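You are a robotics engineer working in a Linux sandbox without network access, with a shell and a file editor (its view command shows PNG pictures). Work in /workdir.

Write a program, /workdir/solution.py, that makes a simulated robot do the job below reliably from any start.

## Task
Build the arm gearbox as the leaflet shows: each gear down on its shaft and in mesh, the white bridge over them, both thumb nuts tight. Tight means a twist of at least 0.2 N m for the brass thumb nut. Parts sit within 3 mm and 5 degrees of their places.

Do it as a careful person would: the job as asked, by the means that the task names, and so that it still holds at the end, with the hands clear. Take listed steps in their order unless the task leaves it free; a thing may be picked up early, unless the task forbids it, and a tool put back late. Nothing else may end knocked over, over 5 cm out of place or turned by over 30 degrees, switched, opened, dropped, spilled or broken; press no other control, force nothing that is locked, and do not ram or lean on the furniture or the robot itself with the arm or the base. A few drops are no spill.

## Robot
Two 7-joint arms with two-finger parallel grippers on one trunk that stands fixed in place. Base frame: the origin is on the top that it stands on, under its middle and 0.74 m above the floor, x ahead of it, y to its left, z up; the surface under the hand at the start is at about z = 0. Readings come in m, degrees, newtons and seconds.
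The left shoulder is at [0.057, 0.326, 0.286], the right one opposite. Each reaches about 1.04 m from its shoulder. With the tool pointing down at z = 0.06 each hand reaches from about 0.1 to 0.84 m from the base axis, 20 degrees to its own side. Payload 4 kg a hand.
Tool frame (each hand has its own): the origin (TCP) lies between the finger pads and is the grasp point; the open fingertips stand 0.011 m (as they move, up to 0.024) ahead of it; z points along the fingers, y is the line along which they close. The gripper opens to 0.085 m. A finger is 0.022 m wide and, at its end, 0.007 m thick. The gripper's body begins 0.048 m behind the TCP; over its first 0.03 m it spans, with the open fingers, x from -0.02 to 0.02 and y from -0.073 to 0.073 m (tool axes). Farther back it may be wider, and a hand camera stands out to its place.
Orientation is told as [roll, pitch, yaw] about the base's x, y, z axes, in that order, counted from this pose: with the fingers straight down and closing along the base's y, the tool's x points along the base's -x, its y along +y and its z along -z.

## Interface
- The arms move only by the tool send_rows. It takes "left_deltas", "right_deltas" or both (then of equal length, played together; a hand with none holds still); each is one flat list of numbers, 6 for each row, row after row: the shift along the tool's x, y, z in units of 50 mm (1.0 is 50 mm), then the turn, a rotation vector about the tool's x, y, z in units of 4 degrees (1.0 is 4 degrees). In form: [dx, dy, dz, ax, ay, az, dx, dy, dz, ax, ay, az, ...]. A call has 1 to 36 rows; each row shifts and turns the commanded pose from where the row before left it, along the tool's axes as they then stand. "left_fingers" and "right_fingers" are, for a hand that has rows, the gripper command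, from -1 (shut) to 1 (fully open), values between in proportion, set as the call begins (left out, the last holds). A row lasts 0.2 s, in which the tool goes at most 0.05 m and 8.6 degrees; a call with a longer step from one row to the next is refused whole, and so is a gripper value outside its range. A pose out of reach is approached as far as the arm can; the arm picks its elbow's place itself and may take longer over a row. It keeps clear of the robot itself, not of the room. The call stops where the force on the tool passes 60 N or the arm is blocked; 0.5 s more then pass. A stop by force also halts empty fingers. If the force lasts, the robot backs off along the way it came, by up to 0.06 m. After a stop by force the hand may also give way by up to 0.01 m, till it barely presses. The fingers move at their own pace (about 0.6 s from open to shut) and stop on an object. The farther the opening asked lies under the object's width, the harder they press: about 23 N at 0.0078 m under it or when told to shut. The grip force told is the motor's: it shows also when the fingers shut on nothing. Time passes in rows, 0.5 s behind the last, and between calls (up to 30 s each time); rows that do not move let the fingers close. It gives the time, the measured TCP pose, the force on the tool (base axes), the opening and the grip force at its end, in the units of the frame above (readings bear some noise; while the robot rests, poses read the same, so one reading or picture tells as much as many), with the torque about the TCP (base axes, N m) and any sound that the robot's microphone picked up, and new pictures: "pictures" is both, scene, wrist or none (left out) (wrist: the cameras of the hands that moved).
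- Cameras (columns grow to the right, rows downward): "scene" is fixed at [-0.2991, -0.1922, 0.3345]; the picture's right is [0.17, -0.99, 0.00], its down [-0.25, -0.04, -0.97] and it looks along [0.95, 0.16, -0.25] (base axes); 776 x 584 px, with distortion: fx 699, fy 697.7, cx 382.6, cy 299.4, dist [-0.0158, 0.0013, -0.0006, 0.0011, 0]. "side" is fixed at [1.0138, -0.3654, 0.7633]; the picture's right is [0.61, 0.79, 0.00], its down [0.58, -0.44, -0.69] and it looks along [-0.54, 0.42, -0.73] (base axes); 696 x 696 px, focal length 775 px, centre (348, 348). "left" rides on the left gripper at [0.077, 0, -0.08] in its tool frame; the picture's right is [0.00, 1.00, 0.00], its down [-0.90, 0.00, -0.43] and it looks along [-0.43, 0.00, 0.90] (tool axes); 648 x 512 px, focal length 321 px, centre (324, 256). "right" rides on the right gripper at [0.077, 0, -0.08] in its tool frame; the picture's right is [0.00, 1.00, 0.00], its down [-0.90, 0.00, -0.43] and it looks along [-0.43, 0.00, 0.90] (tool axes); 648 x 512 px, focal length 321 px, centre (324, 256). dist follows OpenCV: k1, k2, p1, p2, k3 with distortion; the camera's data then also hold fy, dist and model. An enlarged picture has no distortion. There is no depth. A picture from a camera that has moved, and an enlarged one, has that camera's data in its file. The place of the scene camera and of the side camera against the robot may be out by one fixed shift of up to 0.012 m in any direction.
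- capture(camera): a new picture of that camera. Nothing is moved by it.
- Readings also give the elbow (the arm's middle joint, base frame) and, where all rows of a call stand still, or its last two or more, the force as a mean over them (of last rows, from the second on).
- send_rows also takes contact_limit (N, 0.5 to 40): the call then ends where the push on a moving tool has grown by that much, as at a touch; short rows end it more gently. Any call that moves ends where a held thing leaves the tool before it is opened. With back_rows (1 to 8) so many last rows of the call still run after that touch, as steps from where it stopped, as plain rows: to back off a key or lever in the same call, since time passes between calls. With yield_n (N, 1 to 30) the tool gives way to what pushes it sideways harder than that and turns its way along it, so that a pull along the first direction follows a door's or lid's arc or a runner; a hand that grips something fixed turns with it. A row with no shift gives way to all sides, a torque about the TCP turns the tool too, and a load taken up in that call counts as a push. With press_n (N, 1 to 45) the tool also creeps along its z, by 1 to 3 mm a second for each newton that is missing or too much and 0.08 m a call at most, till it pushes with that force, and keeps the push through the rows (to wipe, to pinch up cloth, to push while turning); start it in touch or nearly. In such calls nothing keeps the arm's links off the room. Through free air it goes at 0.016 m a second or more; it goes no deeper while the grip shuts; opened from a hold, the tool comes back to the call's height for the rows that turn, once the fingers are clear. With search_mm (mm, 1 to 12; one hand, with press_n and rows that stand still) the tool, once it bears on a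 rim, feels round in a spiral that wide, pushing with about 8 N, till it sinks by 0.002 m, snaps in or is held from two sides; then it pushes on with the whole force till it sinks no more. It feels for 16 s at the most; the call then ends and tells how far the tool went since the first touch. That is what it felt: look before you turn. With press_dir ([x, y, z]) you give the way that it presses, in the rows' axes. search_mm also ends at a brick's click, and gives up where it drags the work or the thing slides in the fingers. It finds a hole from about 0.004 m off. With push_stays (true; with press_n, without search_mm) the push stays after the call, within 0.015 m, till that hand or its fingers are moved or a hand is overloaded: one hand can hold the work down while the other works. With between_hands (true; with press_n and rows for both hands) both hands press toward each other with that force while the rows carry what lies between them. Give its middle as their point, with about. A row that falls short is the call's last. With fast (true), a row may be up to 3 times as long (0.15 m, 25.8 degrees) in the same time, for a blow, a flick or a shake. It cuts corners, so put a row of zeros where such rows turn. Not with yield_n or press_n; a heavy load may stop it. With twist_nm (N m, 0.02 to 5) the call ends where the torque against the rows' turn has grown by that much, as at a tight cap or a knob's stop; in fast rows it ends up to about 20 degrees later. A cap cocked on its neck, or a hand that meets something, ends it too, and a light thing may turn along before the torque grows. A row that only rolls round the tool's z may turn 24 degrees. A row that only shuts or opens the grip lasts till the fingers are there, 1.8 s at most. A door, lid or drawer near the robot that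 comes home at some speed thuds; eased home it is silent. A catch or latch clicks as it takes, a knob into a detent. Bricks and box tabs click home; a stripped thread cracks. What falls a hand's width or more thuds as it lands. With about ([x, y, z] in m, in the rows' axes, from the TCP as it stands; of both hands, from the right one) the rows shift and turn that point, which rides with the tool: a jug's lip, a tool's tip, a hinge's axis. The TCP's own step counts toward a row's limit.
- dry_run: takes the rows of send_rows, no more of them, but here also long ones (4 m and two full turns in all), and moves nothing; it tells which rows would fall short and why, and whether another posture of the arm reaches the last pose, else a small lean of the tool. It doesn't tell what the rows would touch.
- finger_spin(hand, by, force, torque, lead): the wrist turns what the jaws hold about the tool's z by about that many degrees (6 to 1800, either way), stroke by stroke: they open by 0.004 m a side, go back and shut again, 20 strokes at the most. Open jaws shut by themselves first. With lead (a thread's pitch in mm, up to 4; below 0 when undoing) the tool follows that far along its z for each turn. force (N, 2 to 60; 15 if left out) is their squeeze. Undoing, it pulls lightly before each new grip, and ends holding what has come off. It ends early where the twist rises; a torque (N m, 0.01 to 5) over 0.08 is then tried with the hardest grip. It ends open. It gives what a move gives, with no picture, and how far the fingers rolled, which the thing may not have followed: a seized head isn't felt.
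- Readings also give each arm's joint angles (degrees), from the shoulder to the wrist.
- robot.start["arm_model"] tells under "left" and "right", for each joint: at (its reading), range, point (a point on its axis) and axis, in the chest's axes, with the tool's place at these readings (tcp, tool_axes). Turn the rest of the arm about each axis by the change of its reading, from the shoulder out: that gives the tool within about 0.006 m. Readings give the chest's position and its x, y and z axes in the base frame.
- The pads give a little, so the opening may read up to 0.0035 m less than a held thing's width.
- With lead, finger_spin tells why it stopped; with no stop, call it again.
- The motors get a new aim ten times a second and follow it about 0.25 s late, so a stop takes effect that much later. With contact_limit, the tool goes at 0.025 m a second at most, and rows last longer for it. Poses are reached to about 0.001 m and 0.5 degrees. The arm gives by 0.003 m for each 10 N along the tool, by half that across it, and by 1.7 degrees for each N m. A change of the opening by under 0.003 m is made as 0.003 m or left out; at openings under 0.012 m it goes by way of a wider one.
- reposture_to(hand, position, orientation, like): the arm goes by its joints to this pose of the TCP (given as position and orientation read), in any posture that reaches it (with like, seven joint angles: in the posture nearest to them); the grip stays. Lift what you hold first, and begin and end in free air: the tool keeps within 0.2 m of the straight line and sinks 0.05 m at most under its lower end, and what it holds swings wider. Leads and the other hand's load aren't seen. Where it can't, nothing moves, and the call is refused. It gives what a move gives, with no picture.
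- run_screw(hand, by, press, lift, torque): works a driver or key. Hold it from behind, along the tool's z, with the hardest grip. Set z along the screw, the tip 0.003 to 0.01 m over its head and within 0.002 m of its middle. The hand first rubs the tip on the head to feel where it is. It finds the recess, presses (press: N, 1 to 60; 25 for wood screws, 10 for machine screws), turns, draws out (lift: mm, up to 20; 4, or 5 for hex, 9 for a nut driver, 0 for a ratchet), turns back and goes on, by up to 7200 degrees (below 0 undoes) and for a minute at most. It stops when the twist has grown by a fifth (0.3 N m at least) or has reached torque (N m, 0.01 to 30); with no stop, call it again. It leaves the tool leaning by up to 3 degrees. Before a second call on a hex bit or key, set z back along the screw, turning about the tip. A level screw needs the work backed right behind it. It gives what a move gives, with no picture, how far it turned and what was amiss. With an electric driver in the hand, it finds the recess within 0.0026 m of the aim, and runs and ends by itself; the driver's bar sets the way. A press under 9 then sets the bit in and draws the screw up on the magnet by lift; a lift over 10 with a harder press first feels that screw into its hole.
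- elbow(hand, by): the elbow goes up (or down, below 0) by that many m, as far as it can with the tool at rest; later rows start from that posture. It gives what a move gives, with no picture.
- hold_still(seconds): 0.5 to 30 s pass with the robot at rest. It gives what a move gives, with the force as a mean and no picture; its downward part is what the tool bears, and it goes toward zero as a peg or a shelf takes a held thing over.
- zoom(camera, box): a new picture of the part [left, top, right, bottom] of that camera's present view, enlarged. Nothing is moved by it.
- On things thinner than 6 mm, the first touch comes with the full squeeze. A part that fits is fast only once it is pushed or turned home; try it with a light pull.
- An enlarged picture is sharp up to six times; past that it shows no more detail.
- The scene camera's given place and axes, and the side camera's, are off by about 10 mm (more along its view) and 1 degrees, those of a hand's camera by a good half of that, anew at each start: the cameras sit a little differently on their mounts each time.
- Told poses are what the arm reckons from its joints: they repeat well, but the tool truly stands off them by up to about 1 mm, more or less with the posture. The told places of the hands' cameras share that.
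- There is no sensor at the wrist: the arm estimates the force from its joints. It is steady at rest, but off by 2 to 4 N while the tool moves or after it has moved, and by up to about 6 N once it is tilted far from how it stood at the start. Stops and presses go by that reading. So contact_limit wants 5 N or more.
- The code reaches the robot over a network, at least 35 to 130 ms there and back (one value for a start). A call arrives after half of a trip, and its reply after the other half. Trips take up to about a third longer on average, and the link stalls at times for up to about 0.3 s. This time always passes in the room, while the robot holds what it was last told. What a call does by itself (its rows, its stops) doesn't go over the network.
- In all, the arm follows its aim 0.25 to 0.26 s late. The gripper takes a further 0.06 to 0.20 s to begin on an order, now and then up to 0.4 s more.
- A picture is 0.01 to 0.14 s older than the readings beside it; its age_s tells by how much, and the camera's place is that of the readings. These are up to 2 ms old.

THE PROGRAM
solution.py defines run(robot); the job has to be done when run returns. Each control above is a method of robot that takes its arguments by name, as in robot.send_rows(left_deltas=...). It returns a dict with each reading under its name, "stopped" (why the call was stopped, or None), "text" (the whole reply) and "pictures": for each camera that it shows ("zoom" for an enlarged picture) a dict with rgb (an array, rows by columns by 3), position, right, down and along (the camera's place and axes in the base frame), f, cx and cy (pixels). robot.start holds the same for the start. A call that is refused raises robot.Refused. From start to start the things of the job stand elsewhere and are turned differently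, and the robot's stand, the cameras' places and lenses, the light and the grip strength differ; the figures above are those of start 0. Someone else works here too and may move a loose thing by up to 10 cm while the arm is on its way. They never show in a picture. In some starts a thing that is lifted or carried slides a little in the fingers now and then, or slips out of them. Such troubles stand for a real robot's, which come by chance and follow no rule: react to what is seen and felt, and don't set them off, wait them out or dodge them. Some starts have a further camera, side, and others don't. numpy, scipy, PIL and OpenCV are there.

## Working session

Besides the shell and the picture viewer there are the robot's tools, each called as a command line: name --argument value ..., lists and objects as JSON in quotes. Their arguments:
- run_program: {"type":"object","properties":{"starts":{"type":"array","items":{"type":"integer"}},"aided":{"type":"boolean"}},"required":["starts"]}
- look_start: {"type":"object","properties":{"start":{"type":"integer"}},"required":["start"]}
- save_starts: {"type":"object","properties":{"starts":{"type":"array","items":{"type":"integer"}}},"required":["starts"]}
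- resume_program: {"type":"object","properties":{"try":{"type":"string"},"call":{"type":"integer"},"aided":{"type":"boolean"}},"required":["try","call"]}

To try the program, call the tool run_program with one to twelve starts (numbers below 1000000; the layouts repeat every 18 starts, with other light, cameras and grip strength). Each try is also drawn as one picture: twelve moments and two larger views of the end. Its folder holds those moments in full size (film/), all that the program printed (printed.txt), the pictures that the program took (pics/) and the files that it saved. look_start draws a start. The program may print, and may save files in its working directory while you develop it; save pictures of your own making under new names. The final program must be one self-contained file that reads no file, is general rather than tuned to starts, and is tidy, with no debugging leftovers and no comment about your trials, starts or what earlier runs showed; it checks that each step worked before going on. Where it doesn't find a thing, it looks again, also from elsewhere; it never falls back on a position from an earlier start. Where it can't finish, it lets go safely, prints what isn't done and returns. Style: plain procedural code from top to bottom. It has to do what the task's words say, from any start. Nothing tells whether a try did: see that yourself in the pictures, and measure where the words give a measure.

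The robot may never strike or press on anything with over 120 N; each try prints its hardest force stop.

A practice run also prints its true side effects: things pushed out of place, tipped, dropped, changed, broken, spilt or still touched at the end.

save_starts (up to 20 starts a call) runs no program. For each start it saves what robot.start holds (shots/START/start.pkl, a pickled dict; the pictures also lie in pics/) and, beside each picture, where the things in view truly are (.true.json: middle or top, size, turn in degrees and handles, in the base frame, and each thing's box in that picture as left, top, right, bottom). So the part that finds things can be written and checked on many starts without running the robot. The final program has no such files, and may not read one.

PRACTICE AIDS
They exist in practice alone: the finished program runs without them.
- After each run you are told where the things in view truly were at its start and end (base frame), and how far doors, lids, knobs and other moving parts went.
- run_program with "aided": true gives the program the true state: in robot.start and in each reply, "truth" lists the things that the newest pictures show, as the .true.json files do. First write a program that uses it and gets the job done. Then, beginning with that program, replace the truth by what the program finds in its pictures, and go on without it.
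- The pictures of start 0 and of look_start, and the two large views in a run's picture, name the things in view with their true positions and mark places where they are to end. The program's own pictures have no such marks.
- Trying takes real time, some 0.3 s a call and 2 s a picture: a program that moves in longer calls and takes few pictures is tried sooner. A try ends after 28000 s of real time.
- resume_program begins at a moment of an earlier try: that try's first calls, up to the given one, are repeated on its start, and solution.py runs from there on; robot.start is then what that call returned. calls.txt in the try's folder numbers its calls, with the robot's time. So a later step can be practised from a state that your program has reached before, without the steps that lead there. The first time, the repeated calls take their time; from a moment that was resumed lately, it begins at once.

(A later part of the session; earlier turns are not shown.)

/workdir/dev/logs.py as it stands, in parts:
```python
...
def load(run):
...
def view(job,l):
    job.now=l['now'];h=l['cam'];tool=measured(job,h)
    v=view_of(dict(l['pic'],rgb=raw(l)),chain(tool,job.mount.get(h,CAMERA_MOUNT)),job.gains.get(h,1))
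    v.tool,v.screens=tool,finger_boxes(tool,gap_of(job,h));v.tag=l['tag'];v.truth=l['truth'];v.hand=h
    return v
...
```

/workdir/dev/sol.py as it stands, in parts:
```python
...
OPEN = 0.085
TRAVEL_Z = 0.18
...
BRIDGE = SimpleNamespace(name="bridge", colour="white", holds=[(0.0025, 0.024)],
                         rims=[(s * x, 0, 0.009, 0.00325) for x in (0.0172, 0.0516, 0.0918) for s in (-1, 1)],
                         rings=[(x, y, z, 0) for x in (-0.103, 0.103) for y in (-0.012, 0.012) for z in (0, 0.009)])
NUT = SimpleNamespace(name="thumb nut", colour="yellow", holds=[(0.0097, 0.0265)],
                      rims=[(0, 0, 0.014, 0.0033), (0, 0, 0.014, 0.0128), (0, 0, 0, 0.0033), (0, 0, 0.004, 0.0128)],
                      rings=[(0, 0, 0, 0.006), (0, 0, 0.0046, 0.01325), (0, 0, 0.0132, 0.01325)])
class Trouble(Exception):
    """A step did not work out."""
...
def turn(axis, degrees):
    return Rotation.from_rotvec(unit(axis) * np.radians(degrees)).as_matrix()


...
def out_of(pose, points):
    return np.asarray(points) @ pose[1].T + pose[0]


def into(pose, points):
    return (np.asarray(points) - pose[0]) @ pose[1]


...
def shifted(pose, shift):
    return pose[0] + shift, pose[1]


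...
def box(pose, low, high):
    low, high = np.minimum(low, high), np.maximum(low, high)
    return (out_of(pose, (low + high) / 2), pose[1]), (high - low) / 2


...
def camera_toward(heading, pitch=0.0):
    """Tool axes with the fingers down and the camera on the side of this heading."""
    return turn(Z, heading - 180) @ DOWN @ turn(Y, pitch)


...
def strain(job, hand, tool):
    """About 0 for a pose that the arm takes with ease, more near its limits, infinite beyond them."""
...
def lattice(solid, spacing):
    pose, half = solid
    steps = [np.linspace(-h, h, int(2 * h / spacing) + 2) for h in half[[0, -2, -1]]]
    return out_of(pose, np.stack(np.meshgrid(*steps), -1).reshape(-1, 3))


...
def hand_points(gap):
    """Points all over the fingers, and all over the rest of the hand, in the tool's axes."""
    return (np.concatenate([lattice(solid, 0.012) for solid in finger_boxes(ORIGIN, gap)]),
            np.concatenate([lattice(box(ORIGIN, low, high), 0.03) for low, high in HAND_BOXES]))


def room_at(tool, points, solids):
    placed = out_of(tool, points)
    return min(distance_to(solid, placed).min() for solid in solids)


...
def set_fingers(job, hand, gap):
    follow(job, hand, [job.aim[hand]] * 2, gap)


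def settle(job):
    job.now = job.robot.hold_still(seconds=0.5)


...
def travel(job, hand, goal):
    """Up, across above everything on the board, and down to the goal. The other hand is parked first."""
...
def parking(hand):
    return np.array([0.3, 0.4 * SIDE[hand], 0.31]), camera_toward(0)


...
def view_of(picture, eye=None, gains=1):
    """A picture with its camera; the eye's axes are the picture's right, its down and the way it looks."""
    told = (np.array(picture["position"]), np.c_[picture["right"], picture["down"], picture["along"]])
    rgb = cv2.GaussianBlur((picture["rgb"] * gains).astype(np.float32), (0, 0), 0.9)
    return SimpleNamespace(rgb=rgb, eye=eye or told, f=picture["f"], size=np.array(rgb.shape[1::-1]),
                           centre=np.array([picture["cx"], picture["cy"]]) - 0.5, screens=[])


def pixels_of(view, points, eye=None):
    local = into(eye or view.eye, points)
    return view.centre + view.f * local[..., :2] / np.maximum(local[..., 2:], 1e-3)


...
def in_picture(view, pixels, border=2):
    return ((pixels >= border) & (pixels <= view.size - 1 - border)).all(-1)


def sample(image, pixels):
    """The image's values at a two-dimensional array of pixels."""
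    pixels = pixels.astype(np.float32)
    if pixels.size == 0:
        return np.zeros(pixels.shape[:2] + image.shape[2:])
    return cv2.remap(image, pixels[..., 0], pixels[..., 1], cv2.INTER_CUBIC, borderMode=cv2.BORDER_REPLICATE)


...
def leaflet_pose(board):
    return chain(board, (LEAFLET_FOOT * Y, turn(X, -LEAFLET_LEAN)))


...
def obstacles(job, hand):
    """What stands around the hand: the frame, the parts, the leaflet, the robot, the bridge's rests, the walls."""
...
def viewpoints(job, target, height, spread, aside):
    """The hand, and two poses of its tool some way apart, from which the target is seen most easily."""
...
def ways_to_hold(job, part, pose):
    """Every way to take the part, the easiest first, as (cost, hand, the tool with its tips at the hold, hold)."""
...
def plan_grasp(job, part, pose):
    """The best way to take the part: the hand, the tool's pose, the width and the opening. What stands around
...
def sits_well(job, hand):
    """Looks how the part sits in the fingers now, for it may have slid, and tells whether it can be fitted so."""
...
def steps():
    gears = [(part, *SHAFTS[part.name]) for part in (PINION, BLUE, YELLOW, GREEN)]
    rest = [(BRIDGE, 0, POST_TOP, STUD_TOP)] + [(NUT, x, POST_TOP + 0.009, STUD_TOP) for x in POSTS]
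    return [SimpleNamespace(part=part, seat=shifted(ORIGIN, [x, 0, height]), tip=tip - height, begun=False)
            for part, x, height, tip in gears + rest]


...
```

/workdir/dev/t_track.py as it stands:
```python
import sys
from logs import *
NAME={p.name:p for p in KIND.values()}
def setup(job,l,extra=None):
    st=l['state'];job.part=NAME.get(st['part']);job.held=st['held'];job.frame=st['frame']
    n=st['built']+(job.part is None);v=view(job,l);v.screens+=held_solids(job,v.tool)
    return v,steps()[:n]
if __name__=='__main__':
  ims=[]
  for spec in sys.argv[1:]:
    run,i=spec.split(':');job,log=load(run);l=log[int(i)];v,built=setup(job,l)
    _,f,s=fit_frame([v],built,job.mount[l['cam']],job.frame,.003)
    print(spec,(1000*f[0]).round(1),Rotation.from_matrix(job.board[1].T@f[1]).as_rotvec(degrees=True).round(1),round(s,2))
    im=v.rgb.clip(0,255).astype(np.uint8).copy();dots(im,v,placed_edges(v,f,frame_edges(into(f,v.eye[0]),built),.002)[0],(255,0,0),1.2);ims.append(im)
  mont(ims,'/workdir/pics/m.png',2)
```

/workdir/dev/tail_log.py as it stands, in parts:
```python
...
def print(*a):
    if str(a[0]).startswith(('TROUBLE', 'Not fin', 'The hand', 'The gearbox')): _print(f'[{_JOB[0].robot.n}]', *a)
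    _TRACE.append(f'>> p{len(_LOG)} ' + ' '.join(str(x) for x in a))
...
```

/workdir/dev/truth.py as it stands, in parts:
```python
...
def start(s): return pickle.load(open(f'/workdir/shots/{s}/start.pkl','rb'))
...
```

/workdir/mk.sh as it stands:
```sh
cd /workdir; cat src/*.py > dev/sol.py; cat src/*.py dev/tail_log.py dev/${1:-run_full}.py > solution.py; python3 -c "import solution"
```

View /workdir/pics/m.png

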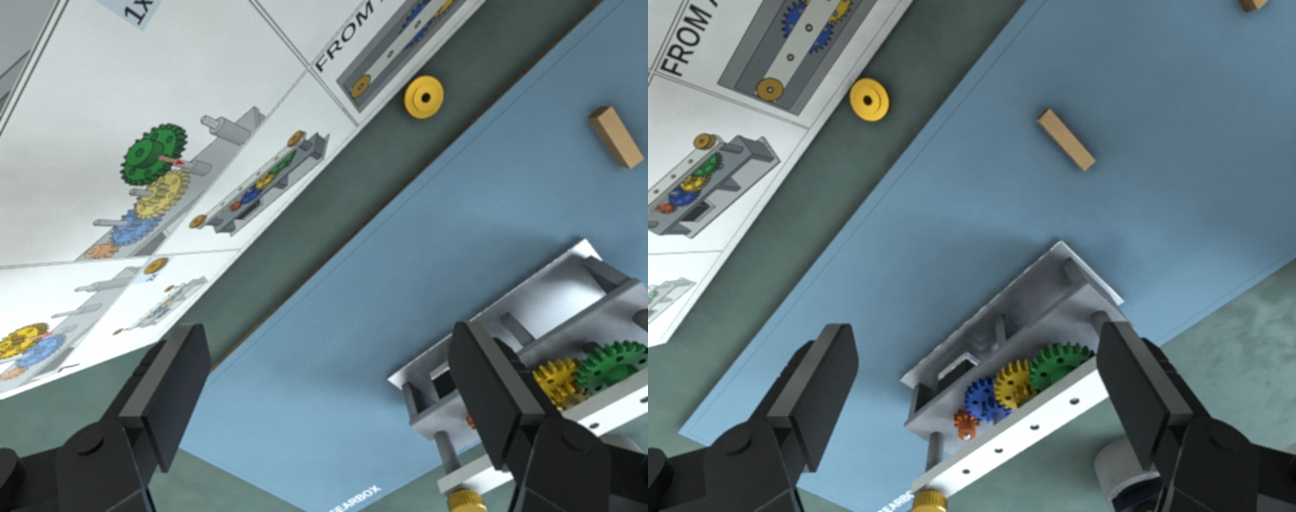

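```bash
cd /workdir/dev && cat run_full.py > run_drop.py && cat >> run_drop.py <<'EOF'
_put_on, _advance = put_on, advance
_RNG = []; _DROPS = {}; _K = dict(pinion=2, bridge=2); _LAST = [0]
def _drop(job, hand, step):
    if not _RNG: _RNG.append(np.random.default_rng(int(abs(job.mount[hand][0][1]) * 1e8)))
    rng = _RNG[0]
    while True:
        kind = rng.choice(['frame', 'flip', 'edge'], p=[.5, .35, .15])
        uv = dict(frame=[rng.uniform(-.13, .13), rng.uniform(-.09, .03)], flip=[rng.choice([-1, 1]) * rng.uniform(.15, .3), rng.uniform(-.1, .1)], edge=[rng.uniform(-.2, .2), rng.uniform(.14, .19)])[kind]
        pitch = rng.uniform(45, 70) if kind == 'flip' and step.part is not BRIDGE else rng.uniform(-10, 10)
        pose = (out_of(job.board, [*uv, .19]), camera_toward(rng.uniform(0, 360), pitch))
        if strain(job, hand, pose) < 1.5 and room_at(pose, np.concatenate(hand_points(OPEN)), obstacles(job, hand)) > .02: break
    travel(job, hand, pose)
    set_fingers(job, hand, .06); settle(job)
    raise Trouble(f'== DROP {step.part.name} {kind} {np.round(uv, 2)}')
def put_on(job, hand, step):
    n = _DROPS.setdefault(id(step), 0)
    if n < _K.get(step.part.name, 2 if step.part is NUT else 1) and sits_well(job, hand):
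        _DROPS[id(step)] += 1; _drop(job, hand, step)
    _put_on(job, hand, step)
def spin_down(job, hand): return True
def tighten(job, step): return True
_height = height_over_seat
def height_over_seat(job, step, pose):
    h = _height(job, step, pose)
    if h is not None and step.part is NUT and h > .0025: step.seat = shifted(step.seat, h * Z); return 0
    return h
_seen = {}
_print0 = _print
def _print(*a):
    k = ' '.join(map(str, a[1:])); _seen[k] = _seen.get(k, 0) + 1
    if _seen[k] < 3: _print0(a[0], k.replace('TROUBLE ', '').replace('; the commanded pose is now the measured one', '')[:170])
EOF
cd .. && sh mk.sh run_drop
```

```text
(no output)
```

run_program --starts '[7,5,8,9]' --aided true

```text
start 7: the program ran to its end; ended at 1197 s after 882 calls; force stops 0; side effects: none; picture: runs/025_start7/film.png
truly, at the start (base frame, m): motor pinion middle [0.275, -0.328, 0.019], turned -80.0 degrees; blue double gear middle [0.185, 0.107, 0.015], turned -129.0 degrees; yellow double gear middle [0.33, -0.22, 0.019], turned -90.0 degrees; output gear middle [0.291, 0.298, 0.019], turned 160.0 degrees; shaft bridge middle [0.42, -0.255, 0.025], turned -90.0 degrees; brass thumb nut middle [0.435, 0.03, 0.017], turned 177.0 degrees; brass thumb nut middle [0.49, 0.227, 0.017], turned 167.0 degrees; gearbox leaflet middle [0.661, 0.07, 0.133], turned -91.0 degrees; gearbox frame middle [0.32, -0.03, 0.065], turned -90.0 degrees; gearbox board middle [0.35, -0.03, 0.01], turned -90.0 degrees
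truly, at the end (base frame, m): motor pinion middle [0.32, 0.022, 0.074], turned -83.0 degrees; blue double gear middle [0.32, -0.013, 0.074], turned -2.0 degrees; yellow double gear middle [0.32, -0.047, 0.084], turned 5.0 degrees; output gear middle [0.32, -0.081, 0.093], turned -97.0 degrees; shaft bridge middle [0.547, -0.195, 0.005], turned 89.0 degrees; brass thumb nut middle [0.435, 0.03, 0.017], turned 177.0 degrees; brass thumb nut middle [0.49, 0.227, 0.017], turned 167.0 degrees
[82] == DROP pinion frame [0.01 0.01]
[136] the pinion has moved
[164] == DROP pinion frame [-0.13  0.01]
[234] == DROP blue gear edge [-0.06  0.15]
[307] == DROP yellow gear frame [-0.03 -0.04]
[410] == DROP green gear frame [-0.08 -0.08]
[484] == DROP bridge edge [0.15 0.19]
[498] no hand can take the bridge where it lies
[511] no hand can take the bridge where it lies
[875] Not finished, because the bridge could not be fitted. Not done: fitting the bridge, fitting the thumb nut, fitting the thumb nut, tightening the thumb nuts.

start 5: the program did not end by itself; ended at 1146 s after 840 calls; force stops 0; side effects: gb blue on the floor; picture: runs/025_start5/film.png
truly, at the start (base frame, m): motor pinion middle [0.692, -0.167, 0.009], turned 80.0 degrees; blue double gear middle [0.389, -0.145, 0.019], turned 147.0 degrees; yellow double gear middle [0.685, 0.017, 0.019], turned 98.0 degrees; output gear middle [0.203, 0.083, 0.019], turned 97.0 degrees; shaft bridge middle [0.755, 0.07, 0.025], turned 0.0 degrees; brass thumb nut middle [0.518, 0.047, 0.017], turned 91.0 degrees; brass thumb nut middle [0.269, 0.141, 0.017], turned 79.0 degrees; gearbox leaflet middle [0.531, 0.305, 0.133], turned -3.0 degrees; gearbox frame middle [0.53, -0.03,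 0.065], turned 0.0 degrees; gearbox board middle [0.53, 0.0, 0.01], turned 0.0 degrees
truly, at the end (base frame, m): motor pinion middle [0.479, -0.03, 0.074], turned 153.0 degrees; blue double gear middle [1.081, -2.7, -0.731], turned 167.0 degrees; yellow double gear middle [0.685, 0.017, 0.019], turned 98.0 degrees; output gear middle [0.203, 0.083, 0.019], turned 97.0 degrees; shaft bridge middle [0.755, 0.07, 0.025], turned 0.0 degrees; brass thumb nut middle [0.518, 0.047, 0.017], turned 91.0 degrees; brass thumb nut middle [0.269, 0.141, 0.017], turned 79.0 degrees; gearbox frame middle [0.53, -0.03, 0.065], turned 0.0 degrees; gearbox leaflet middle [0.531, 0.305, 0.133], turned -3.0 degrees; gearbox board middle [0.53, 0.0, 0.01], turned 0.0 degrees
[59] == DROP pinion frame [0.05 0.  ]
[118] == DROP pinion frame [ 0.05 -0.03]
[187] == DROP blue gear frame [ 0.02 -0.06]
[362] the blue gear is not to be seen
[539] the blue gear is not to be seen

start 8: the simulator could not run this start; take another

start 9: the simulator could not run this start; take another
```

```bash
cd /workdir; cat > dev/story.py <<'EOF'
import re,glob,sys
for f in sorted(glob.glob(f'/workdir/runs/{sys.argv[1]}*/trace.txt')):
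    o=[];n=0
    for l in open(f):
        if l.startswith('#'): n=l.split()[0]
        m=re.search(r'p(\d+) (\w+).* at \[(.*?)\], tilted (\d+) \((.*)\)',l)
        if m: o.append(f"p{m[1]} {m[2][:3]}({','.join('%.0f'%(1000*float(x)) for x in m[3].split())})t{m[4]}"+(f"/{m[5]}" if float(m[5])<.85 else ''))
        elif 'DROP' in l: o.append(f"\n  {n} "+l.split('==')[1].strip())
        elif 'TROUBLE' in l: o.append('!'+l.split('TROUBLE ')[1].strip().replace('the ','')[:40])
        elif 'is in place' in l: o.append('OK')
    s=' '.join(o)
    print(f.split('/')[-2],'\n'.join(x[:int(sys.argv[2]) if len(sys.argv)>2 else 420] for x in s.split('\n')))
EOF
python3 dev/story.py 025
```

```text
025_start7 p17 pin(275,-328,10)t0 
  #81 DROP pinion frame [0.01 0.01] p24 pin(412,-78,23)t111 p32 pin(455,109,10)t0 !pinion has moved p38 pin(410,158,10)t0 
  #163 DROP pinion frame [-0.13  0.01] p45 pin(302,144,10)t0 OK p55 blu(187,107,7)t15 
  #233 DROP blue gear edge [-0.06  0.15] p62 blu(510,35,7)t17 OK p72 yel(330,-220,10)t0 
  #306 DROP yellow gear frame [-0.03 -0.04] p79 yel(93,-101,-1)t0 p86 yel(451,-59,10)t0 OK p96 gre(291,298,10)t0 
  #409 DROP green gear frame [-0.08 -0.08] p103 gre(262,44,13)t8 OK p114 bri(420,-255,20)t1 
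  #483 DROP bridge edge [0.15 0.19] p121 bri(547,-195,-0)t1 !no hand can take bridge where it lies p126 bri(547,-195,-0)t2/0.83 !no hand can take bridge where it lies p131 bri(547,-195,-0)t1 !no hand can take bridge where it lies p136 bri(547,-195,0)t1 !no hand can take bridge where it lies p141 bri(547,-195,0)t1 !no hand can take bridge where it lies p146 bri(547,-195,0)t1 !no hand can take bridge where it lies p151
```

```bash
cd /workdir && ls -la runs/025_*/ | head -60; tail -5 runs/025_start5/calls.txt | cut -c1-200; tail -5 runs/025_start5/printed.txt; ls runs/025_start5/pics | wc -l; ls runs/025_start7/pics | wc -l; df -h /workdir | tail -1; du -sh runs; free -m
```

```text
runs/025_start5/:
total 1388
drwxr-xr-x  4 agent agent    4096 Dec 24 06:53 .
drwxr-xr-x 67 agent agent    4096 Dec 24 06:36 ..
-rw-r--r--  1 agent agent   19263 Jan  1  1970 calls.txt
drwxr-xr-x  2 agent agent    4096 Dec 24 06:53 film
-rw-r--r--  1 agent agent 1280942 Jan  1  1970 film.png
drwxr-xr-x  2 agent agent   20480 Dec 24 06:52 pics
-rw-r--r--  1 agent agent     199 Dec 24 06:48 printed.txt
-rw-r--r--  1 agent agent   74285 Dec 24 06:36 solution.py

runs/025_start7/:
total 28556
drwxr-xr-x  4 agent agent     4096 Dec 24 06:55 .
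drwxr-xr-x 67 agent agent     4096 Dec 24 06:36 ..
-rw-r--r--  1 agent agent    19379 Jan  1  1970 calls.txt
drwxr-xr-x  2 agent agent     4096 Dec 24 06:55 film
-rw-r--r--  1 agent agent  1205513 Jan  1  1970 film.png
-rw-r--r--  1 agent agent 27820246 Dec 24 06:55 log.pkl
drwxr-xr-x  2 agent agent    20480 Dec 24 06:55 pics
-rw-r--r--  1 agent agent      537 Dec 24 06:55 printed.txt
-rw-r--r--  1 agent agent    74285 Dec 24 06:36 solution.py
-rw-r--r--  1 agent agent    67538 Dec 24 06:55 trace.txt

runs/025_start8/:
total 188
drwxr-xr-x  4 agent agent  4096 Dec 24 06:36 .
drwxr-xr-x 67 agent agent  4096 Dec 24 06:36 ..
drwxr-xr-x  2 agent agent 69632 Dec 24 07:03 .link
drwxr-xr-x  2 agent agent 24576 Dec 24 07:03 pics
-rw-r--r--  1 agent agent   250 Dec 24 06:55 printed.txt
-rw-r--r--  1 agent agent 74285 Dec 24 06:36 solution.py

runs/025_start9/:
total 264
drwxr-xr-x  4 agent agent   4096 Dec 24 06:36 .
drwxr-xr-x 67 agent agent   4096 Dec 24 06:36 ..
drwxr-xr-x  2 agent agent 135168 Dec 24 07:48 .link
drwxr-xr-x  2 agent agent  36864 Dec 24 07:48 pics
-rw-r--r--  1 agent agent    286 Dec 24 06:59 printed.txt
-rw-r--r--  1 agent agent  74285 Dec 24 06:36 solution.py
836 1142.6 s reposture_to
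837 1144.0 s reposture_to
838 1145.3 s reposture_to
839 1146.4 s hold_still
840 1146.4 s capture
[59] == DROP pinion frame [0.05 0.  ]
[118] == DROP pinion frame [ 0.05 -0.03]
[187] == DROP blue gear frame [ 0.02 -0.06]
[362] the blue gear is not to be seen
[539] the blue gear is not to be seen
418
522
/dev/vda        252G  4.8G   77G   6% /
2.9G	runs
               total        used        free      shared  buff/cache   available
Mem:            3984         310        3732          13         132        3674
Swap:              0           0           0
```

```bash
cd /workdir && cat runs/025_start8/printed.txt runs/025_start9/printed.txt; ls runs/025_start8/pics | tail -2; ls runs/025_start9/pics | tail -2; ps aux --sort=-rss | head -5 | cut -c1-200; dmesg 2>/dev/null | tail -5
```

```text
[112] == DROP pinion frame [0.01 0.01]
[139] == DROP pinion frame [-0.05  0.  ]
[209] == DROP blue gear frame [ 0.06 -0.  ]
[380] == DROP yellow gear frame [-0.    0.02]
[720] the yellow gear is not to be seen
[943] the yellow gear is not to be seen
[76] the fingers missed the pinion
[138] == DROP pinion frame [-0.   -0.09]
[198] == DROP pinion frame [0.1  0.02]
[297] == DROP blue gear frame [-0.05 -0.  ]
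[373] == DROP yellow gear frame [-0.07 -0.03]
[809] the yellow gear is not to be seen
[1018] the yellow gear is not to be seen
998_left.json
998_left.png
998_right.json
998_right.png
USER       PID %CPU %MEM    VSZ   RSS TTY      STAT START   TIME COMMAND
root         1  0.4  0.3  65664 13324 ?        S<Ll 01:13   1:58 /process_api --firecracker-init --addr 0.0.0.0:2024 --max-ws-buffer-size 32768 --block-local-connections --log-vsock-port 5002 --contro
agent    27216  0.0  0.1   7112  4240 ?        R    07:55   0:00 ps aux --sort=-rss
agent      446  0.0  0.0   6064  3472 ?        Ss   01:13   0:00 bash /dev/fd/3
```

```bash
cd /workdir && cat > dev/sheet.py <<'EOF'
import sys,glob,cv2,numpy as np
# sheet.py run from to [every] [width] [cols]
a=sys.argv;F=sorted((int(f.split('/')[-1].split('_')[0]),f) for f in glob.glob(f'/workdir/runs/{a[1]}/pics/*.png'))
F=[f for f in F if int(a[2])<=f[0]<=int(a[3])][::int(a[4]) if len(a)>4 else 1];w=int(a[5]) if len(a)>5 else 320;n=int(a[6]) if len(a)>6 else 4
ims=[cv2.putText(cv2.resize(cv2.imread(f),(w,w*512//648),interpolation=cv2.INTER_AREA),str(i),(4,18),0,.6,(0,0,255),2) for i,f in F]
ims+=[0*ims[0]]*(-len(ims)%n)
cv2.imwrite('/workdir/pics/m.png',np.vstack([np.hstack(ims[i:i+n]) for i in range(0,len(ims),n)]));print(len(F))
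EOF
python3 dev/sheet.py 025_start9 374 560 5 260 5
```

```text
9
```

View /workdir/pics/m.png

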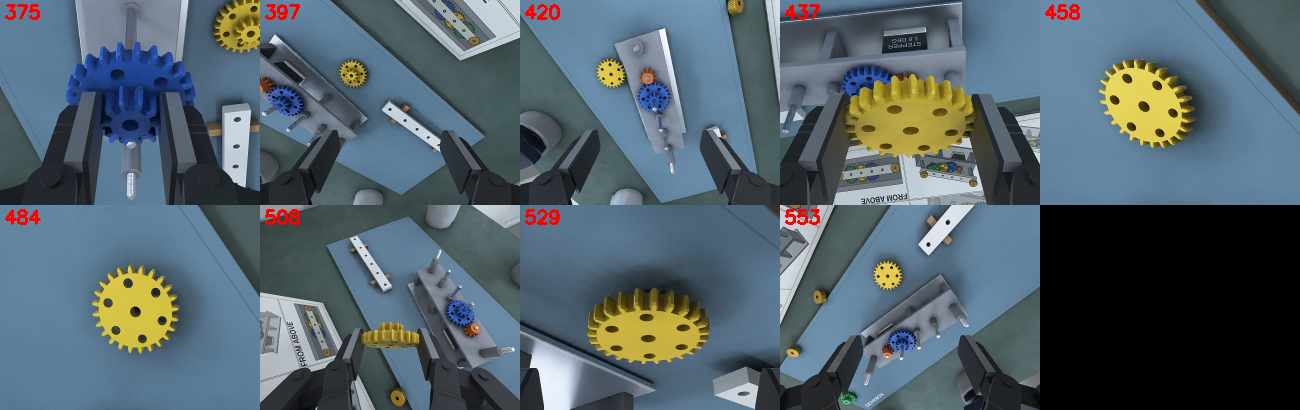

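```bash
cd /workdir && python3 dev/sheet.py 025_start9 490 720 3 216 6; cp pics/m.png pics/m2.png; python3 dev/sheet.py 025_start8 420 700 4 216 6
```

```text
17
15
```

View /workdir/pics/m2.png

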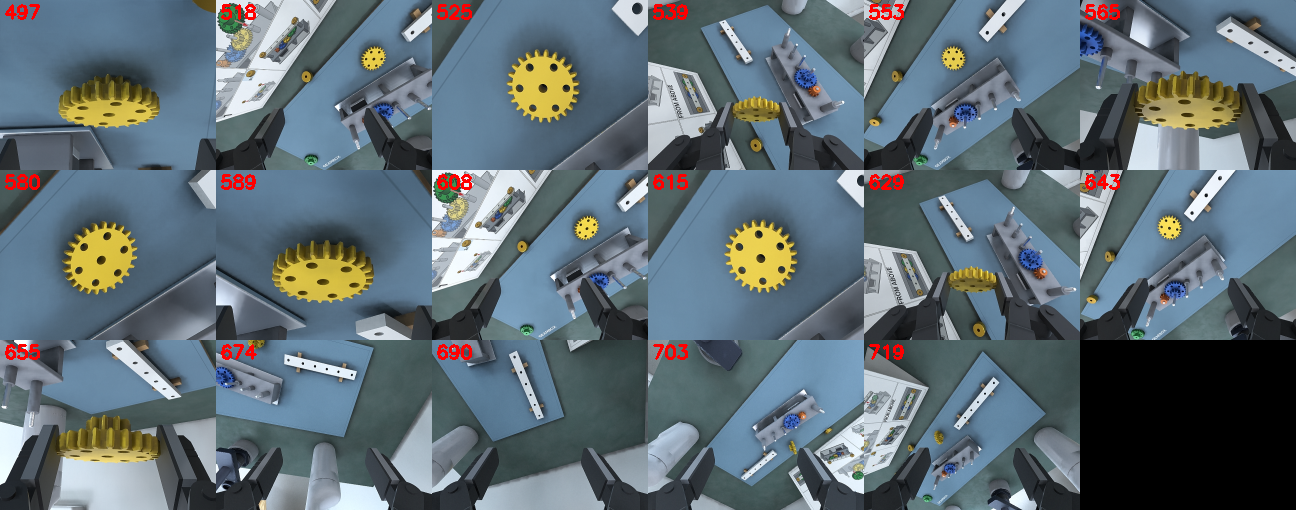

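View /workdir/pics/m.png

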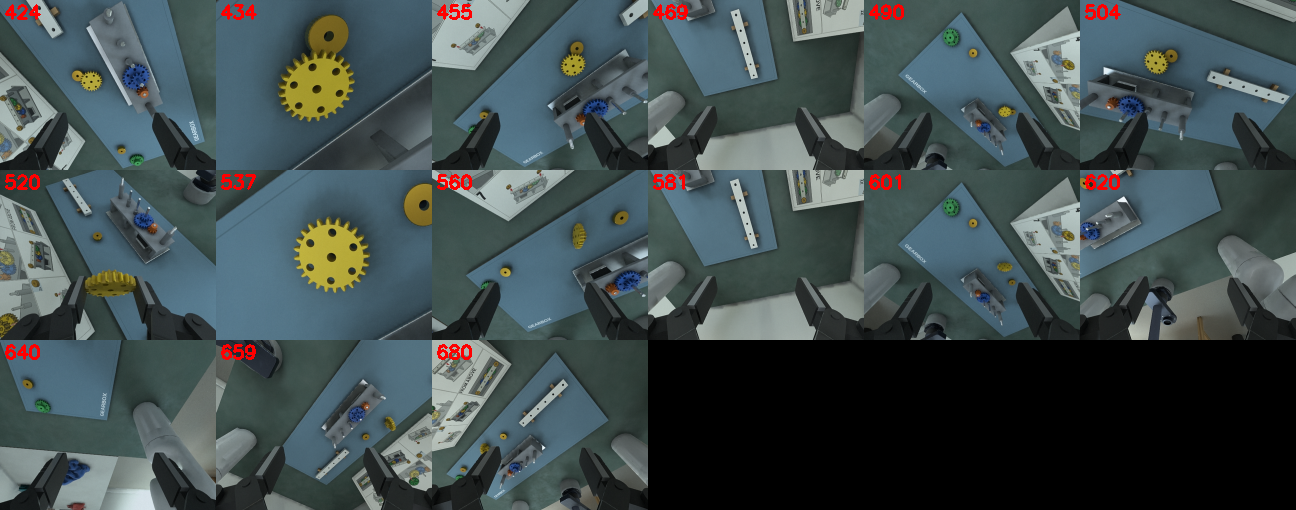

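```bash
cd /workdir/dev && rm -rf ../runs/025_start8 ../runs/025_start9; cat > t_map.py <<'EOF'
import sys,time
from t_track import *
job,log=load(sys.argv[1]);job.built=steps()[:5];job.loose=[];job.part=None;job.working=None
if not hasattr(job,'leaflet'): job.leaflet=leaflet_pose(job.board)
for h in job.hands: job.aim[h]=parking(h)
part=NUT
print(sys.argv[1],job.board[0].round(2),'base at',into(job.board,np.zeros(3)).round(2))
for v in np.arange(.28,-.33,-.06):
    row=''
    for u in np.arange(-.48,.53,.06):
        on=abs(u)<.36 and abs(v)<.15
        pose=(out_of(job.board,[u,v,.01*on]),np.eye(3))
        if room_at(pose,np.zeros((1,3))+.005*Z,obstacles(job,job.hands[-1]))<.008: row+='#';continue
        c='.' if viewpoints(job,pose[0]+.01*Z,TRAVEL_Z,.07,0)[1] else 'v'
        if not ways_to_hold(job,part,pose): c='R'
        else:
          try: plan_grasp(job,part,pose)
          except Trouble: c='G'
        row+=c
    print(f'{v:5.2f} {row}')
EOF
(python3 t_map.py 024_start11 > /tmp/a.txt &  python3 t_map.py 024_start16 > /tmp/b.txt; wait); cat /tmp/a.txt /tmp/b.txt
cat > t_leaf.py <<'EOF'
import pickle,json,glob,time,sys
from sol import *
def ink(view, leaflet):
    grey = view.rgb.min(2)
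    if not hasattr(view,'ink'):
        paper = cv2.morphologyEx(grey, cv2.MORPH_CLOSE, np.ones((9, 9), np.uint8));view.ink=np.float32((paper > 110) & (grey < 0.8 * paper))
    pixels = pixels_of(view, lattice(box(leaflet, [-0.19, 0, 0.01], [0.19, 0, 0.29]), 0.004))
    return (sample(view.ink, pixels[None]) * in_picture(view, pixels)).mean()
out=[]
for s in sorted(int(d.split('/')[-1]) for d in glob.glob('/workdir/shots/*')):
    d=pickle.load(open(f'/workdir/shots/{s}/start.pkl','rb'))
    T={t['name']:t for f in glob.glob(f'/workdir/shots/{s}/pics/*.true.json') for t in json.load(open(f))['things']};t=T['gearbox board']
    V=[view_of(d['pictures'][c]) for c in ['scene','left','right']];b=(np.array(t['centre'])*[1,1,0],turn(Z,t['yaw']))
    u=max(np.arange(-.15,.151,.01),key=lambda u:sum(ink(v,shifted(leaflet_pose(b),u*b[1][:,0])) for v in V))
    q=into(b,T['gearbox leaflet']['centre'])
    out.append(f"{s}:{100*q[0]:.0f}{100*(u-q[0]):+.0f}")
print(' '.join(out),T['gearbox leaflet'])
EOF
python3 t_leaf.py
```

```text
024_start11 [0.53 0.   0.  ] base at [-0.53  0.    0.  ]
 0.28 ##G###########RRR
 0.22 ...###########RRR
 0.16 ...GG...GGGGGGGRR
 0.10 ..G...........GRR
 0.04 #.G...........GvR
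-0.02 #.G....###....GvR
-0.08 G.G....###....G.R
-0.14 ..G...........G.R
-0.20 ................v
-0.26 #v..............v
-0.32 ##..............v
024_start16 [ 0.3  -0.03  0.  ] base at [-0.03 -0.3   0.  ]
 0.28 ...###########...
 0.22 ...###########...
 0.16 ...GG......GGG...
 0.10 ..G...........G..
 0.04 ..G...........G..
-0.02 ..G....###....G..
-0.08 ..G....###....G..
-0.14 ..G...........G..
-0.20 .###........###..
-0.26 .###...##...###Gv
-0.32 .vGGv..##..vGGGGG
0:-0-4 1:1-4 2:-1+1 3:4-3 4:-2-0 5:0-1 6:-6-4 7:-10-0 8:3-2 9:-4-2 10:2-1 11:-7+1 12:-5-2 13:-2-3 14:-2-5 15:-0-1 16:-2+2 17:4+2 18:-0-1 19:1-1 22:-2-2 23:0-4 28:2+8 29:-7+5 30:-5-1 36:-0-2 37:1-3 39:4-2 40:-2-0 41:0-0 46:2+0 47:-7+0 54:-0-4 55:1+3 57:4-2 58:-2-3 59:0+2 60:-6-2 64:2-2 65:-7+1 72:-0-1 76:-2-1 77:0+1 82:2+1 83:-7+2 101:-7+1 118:2+2 139:-2-2 150:-6-4 173:-7-1 {'name': 'gearbox leaflet', 'centre': [0.46, 0.303, 0.133], 'size': [0.42, 0.193, 0.265], 'yaw': -3.0, 'tilt': 0, 'foot_top_z': [0.0, 0.265], 'box': [235, 14, 410, 476]}
```

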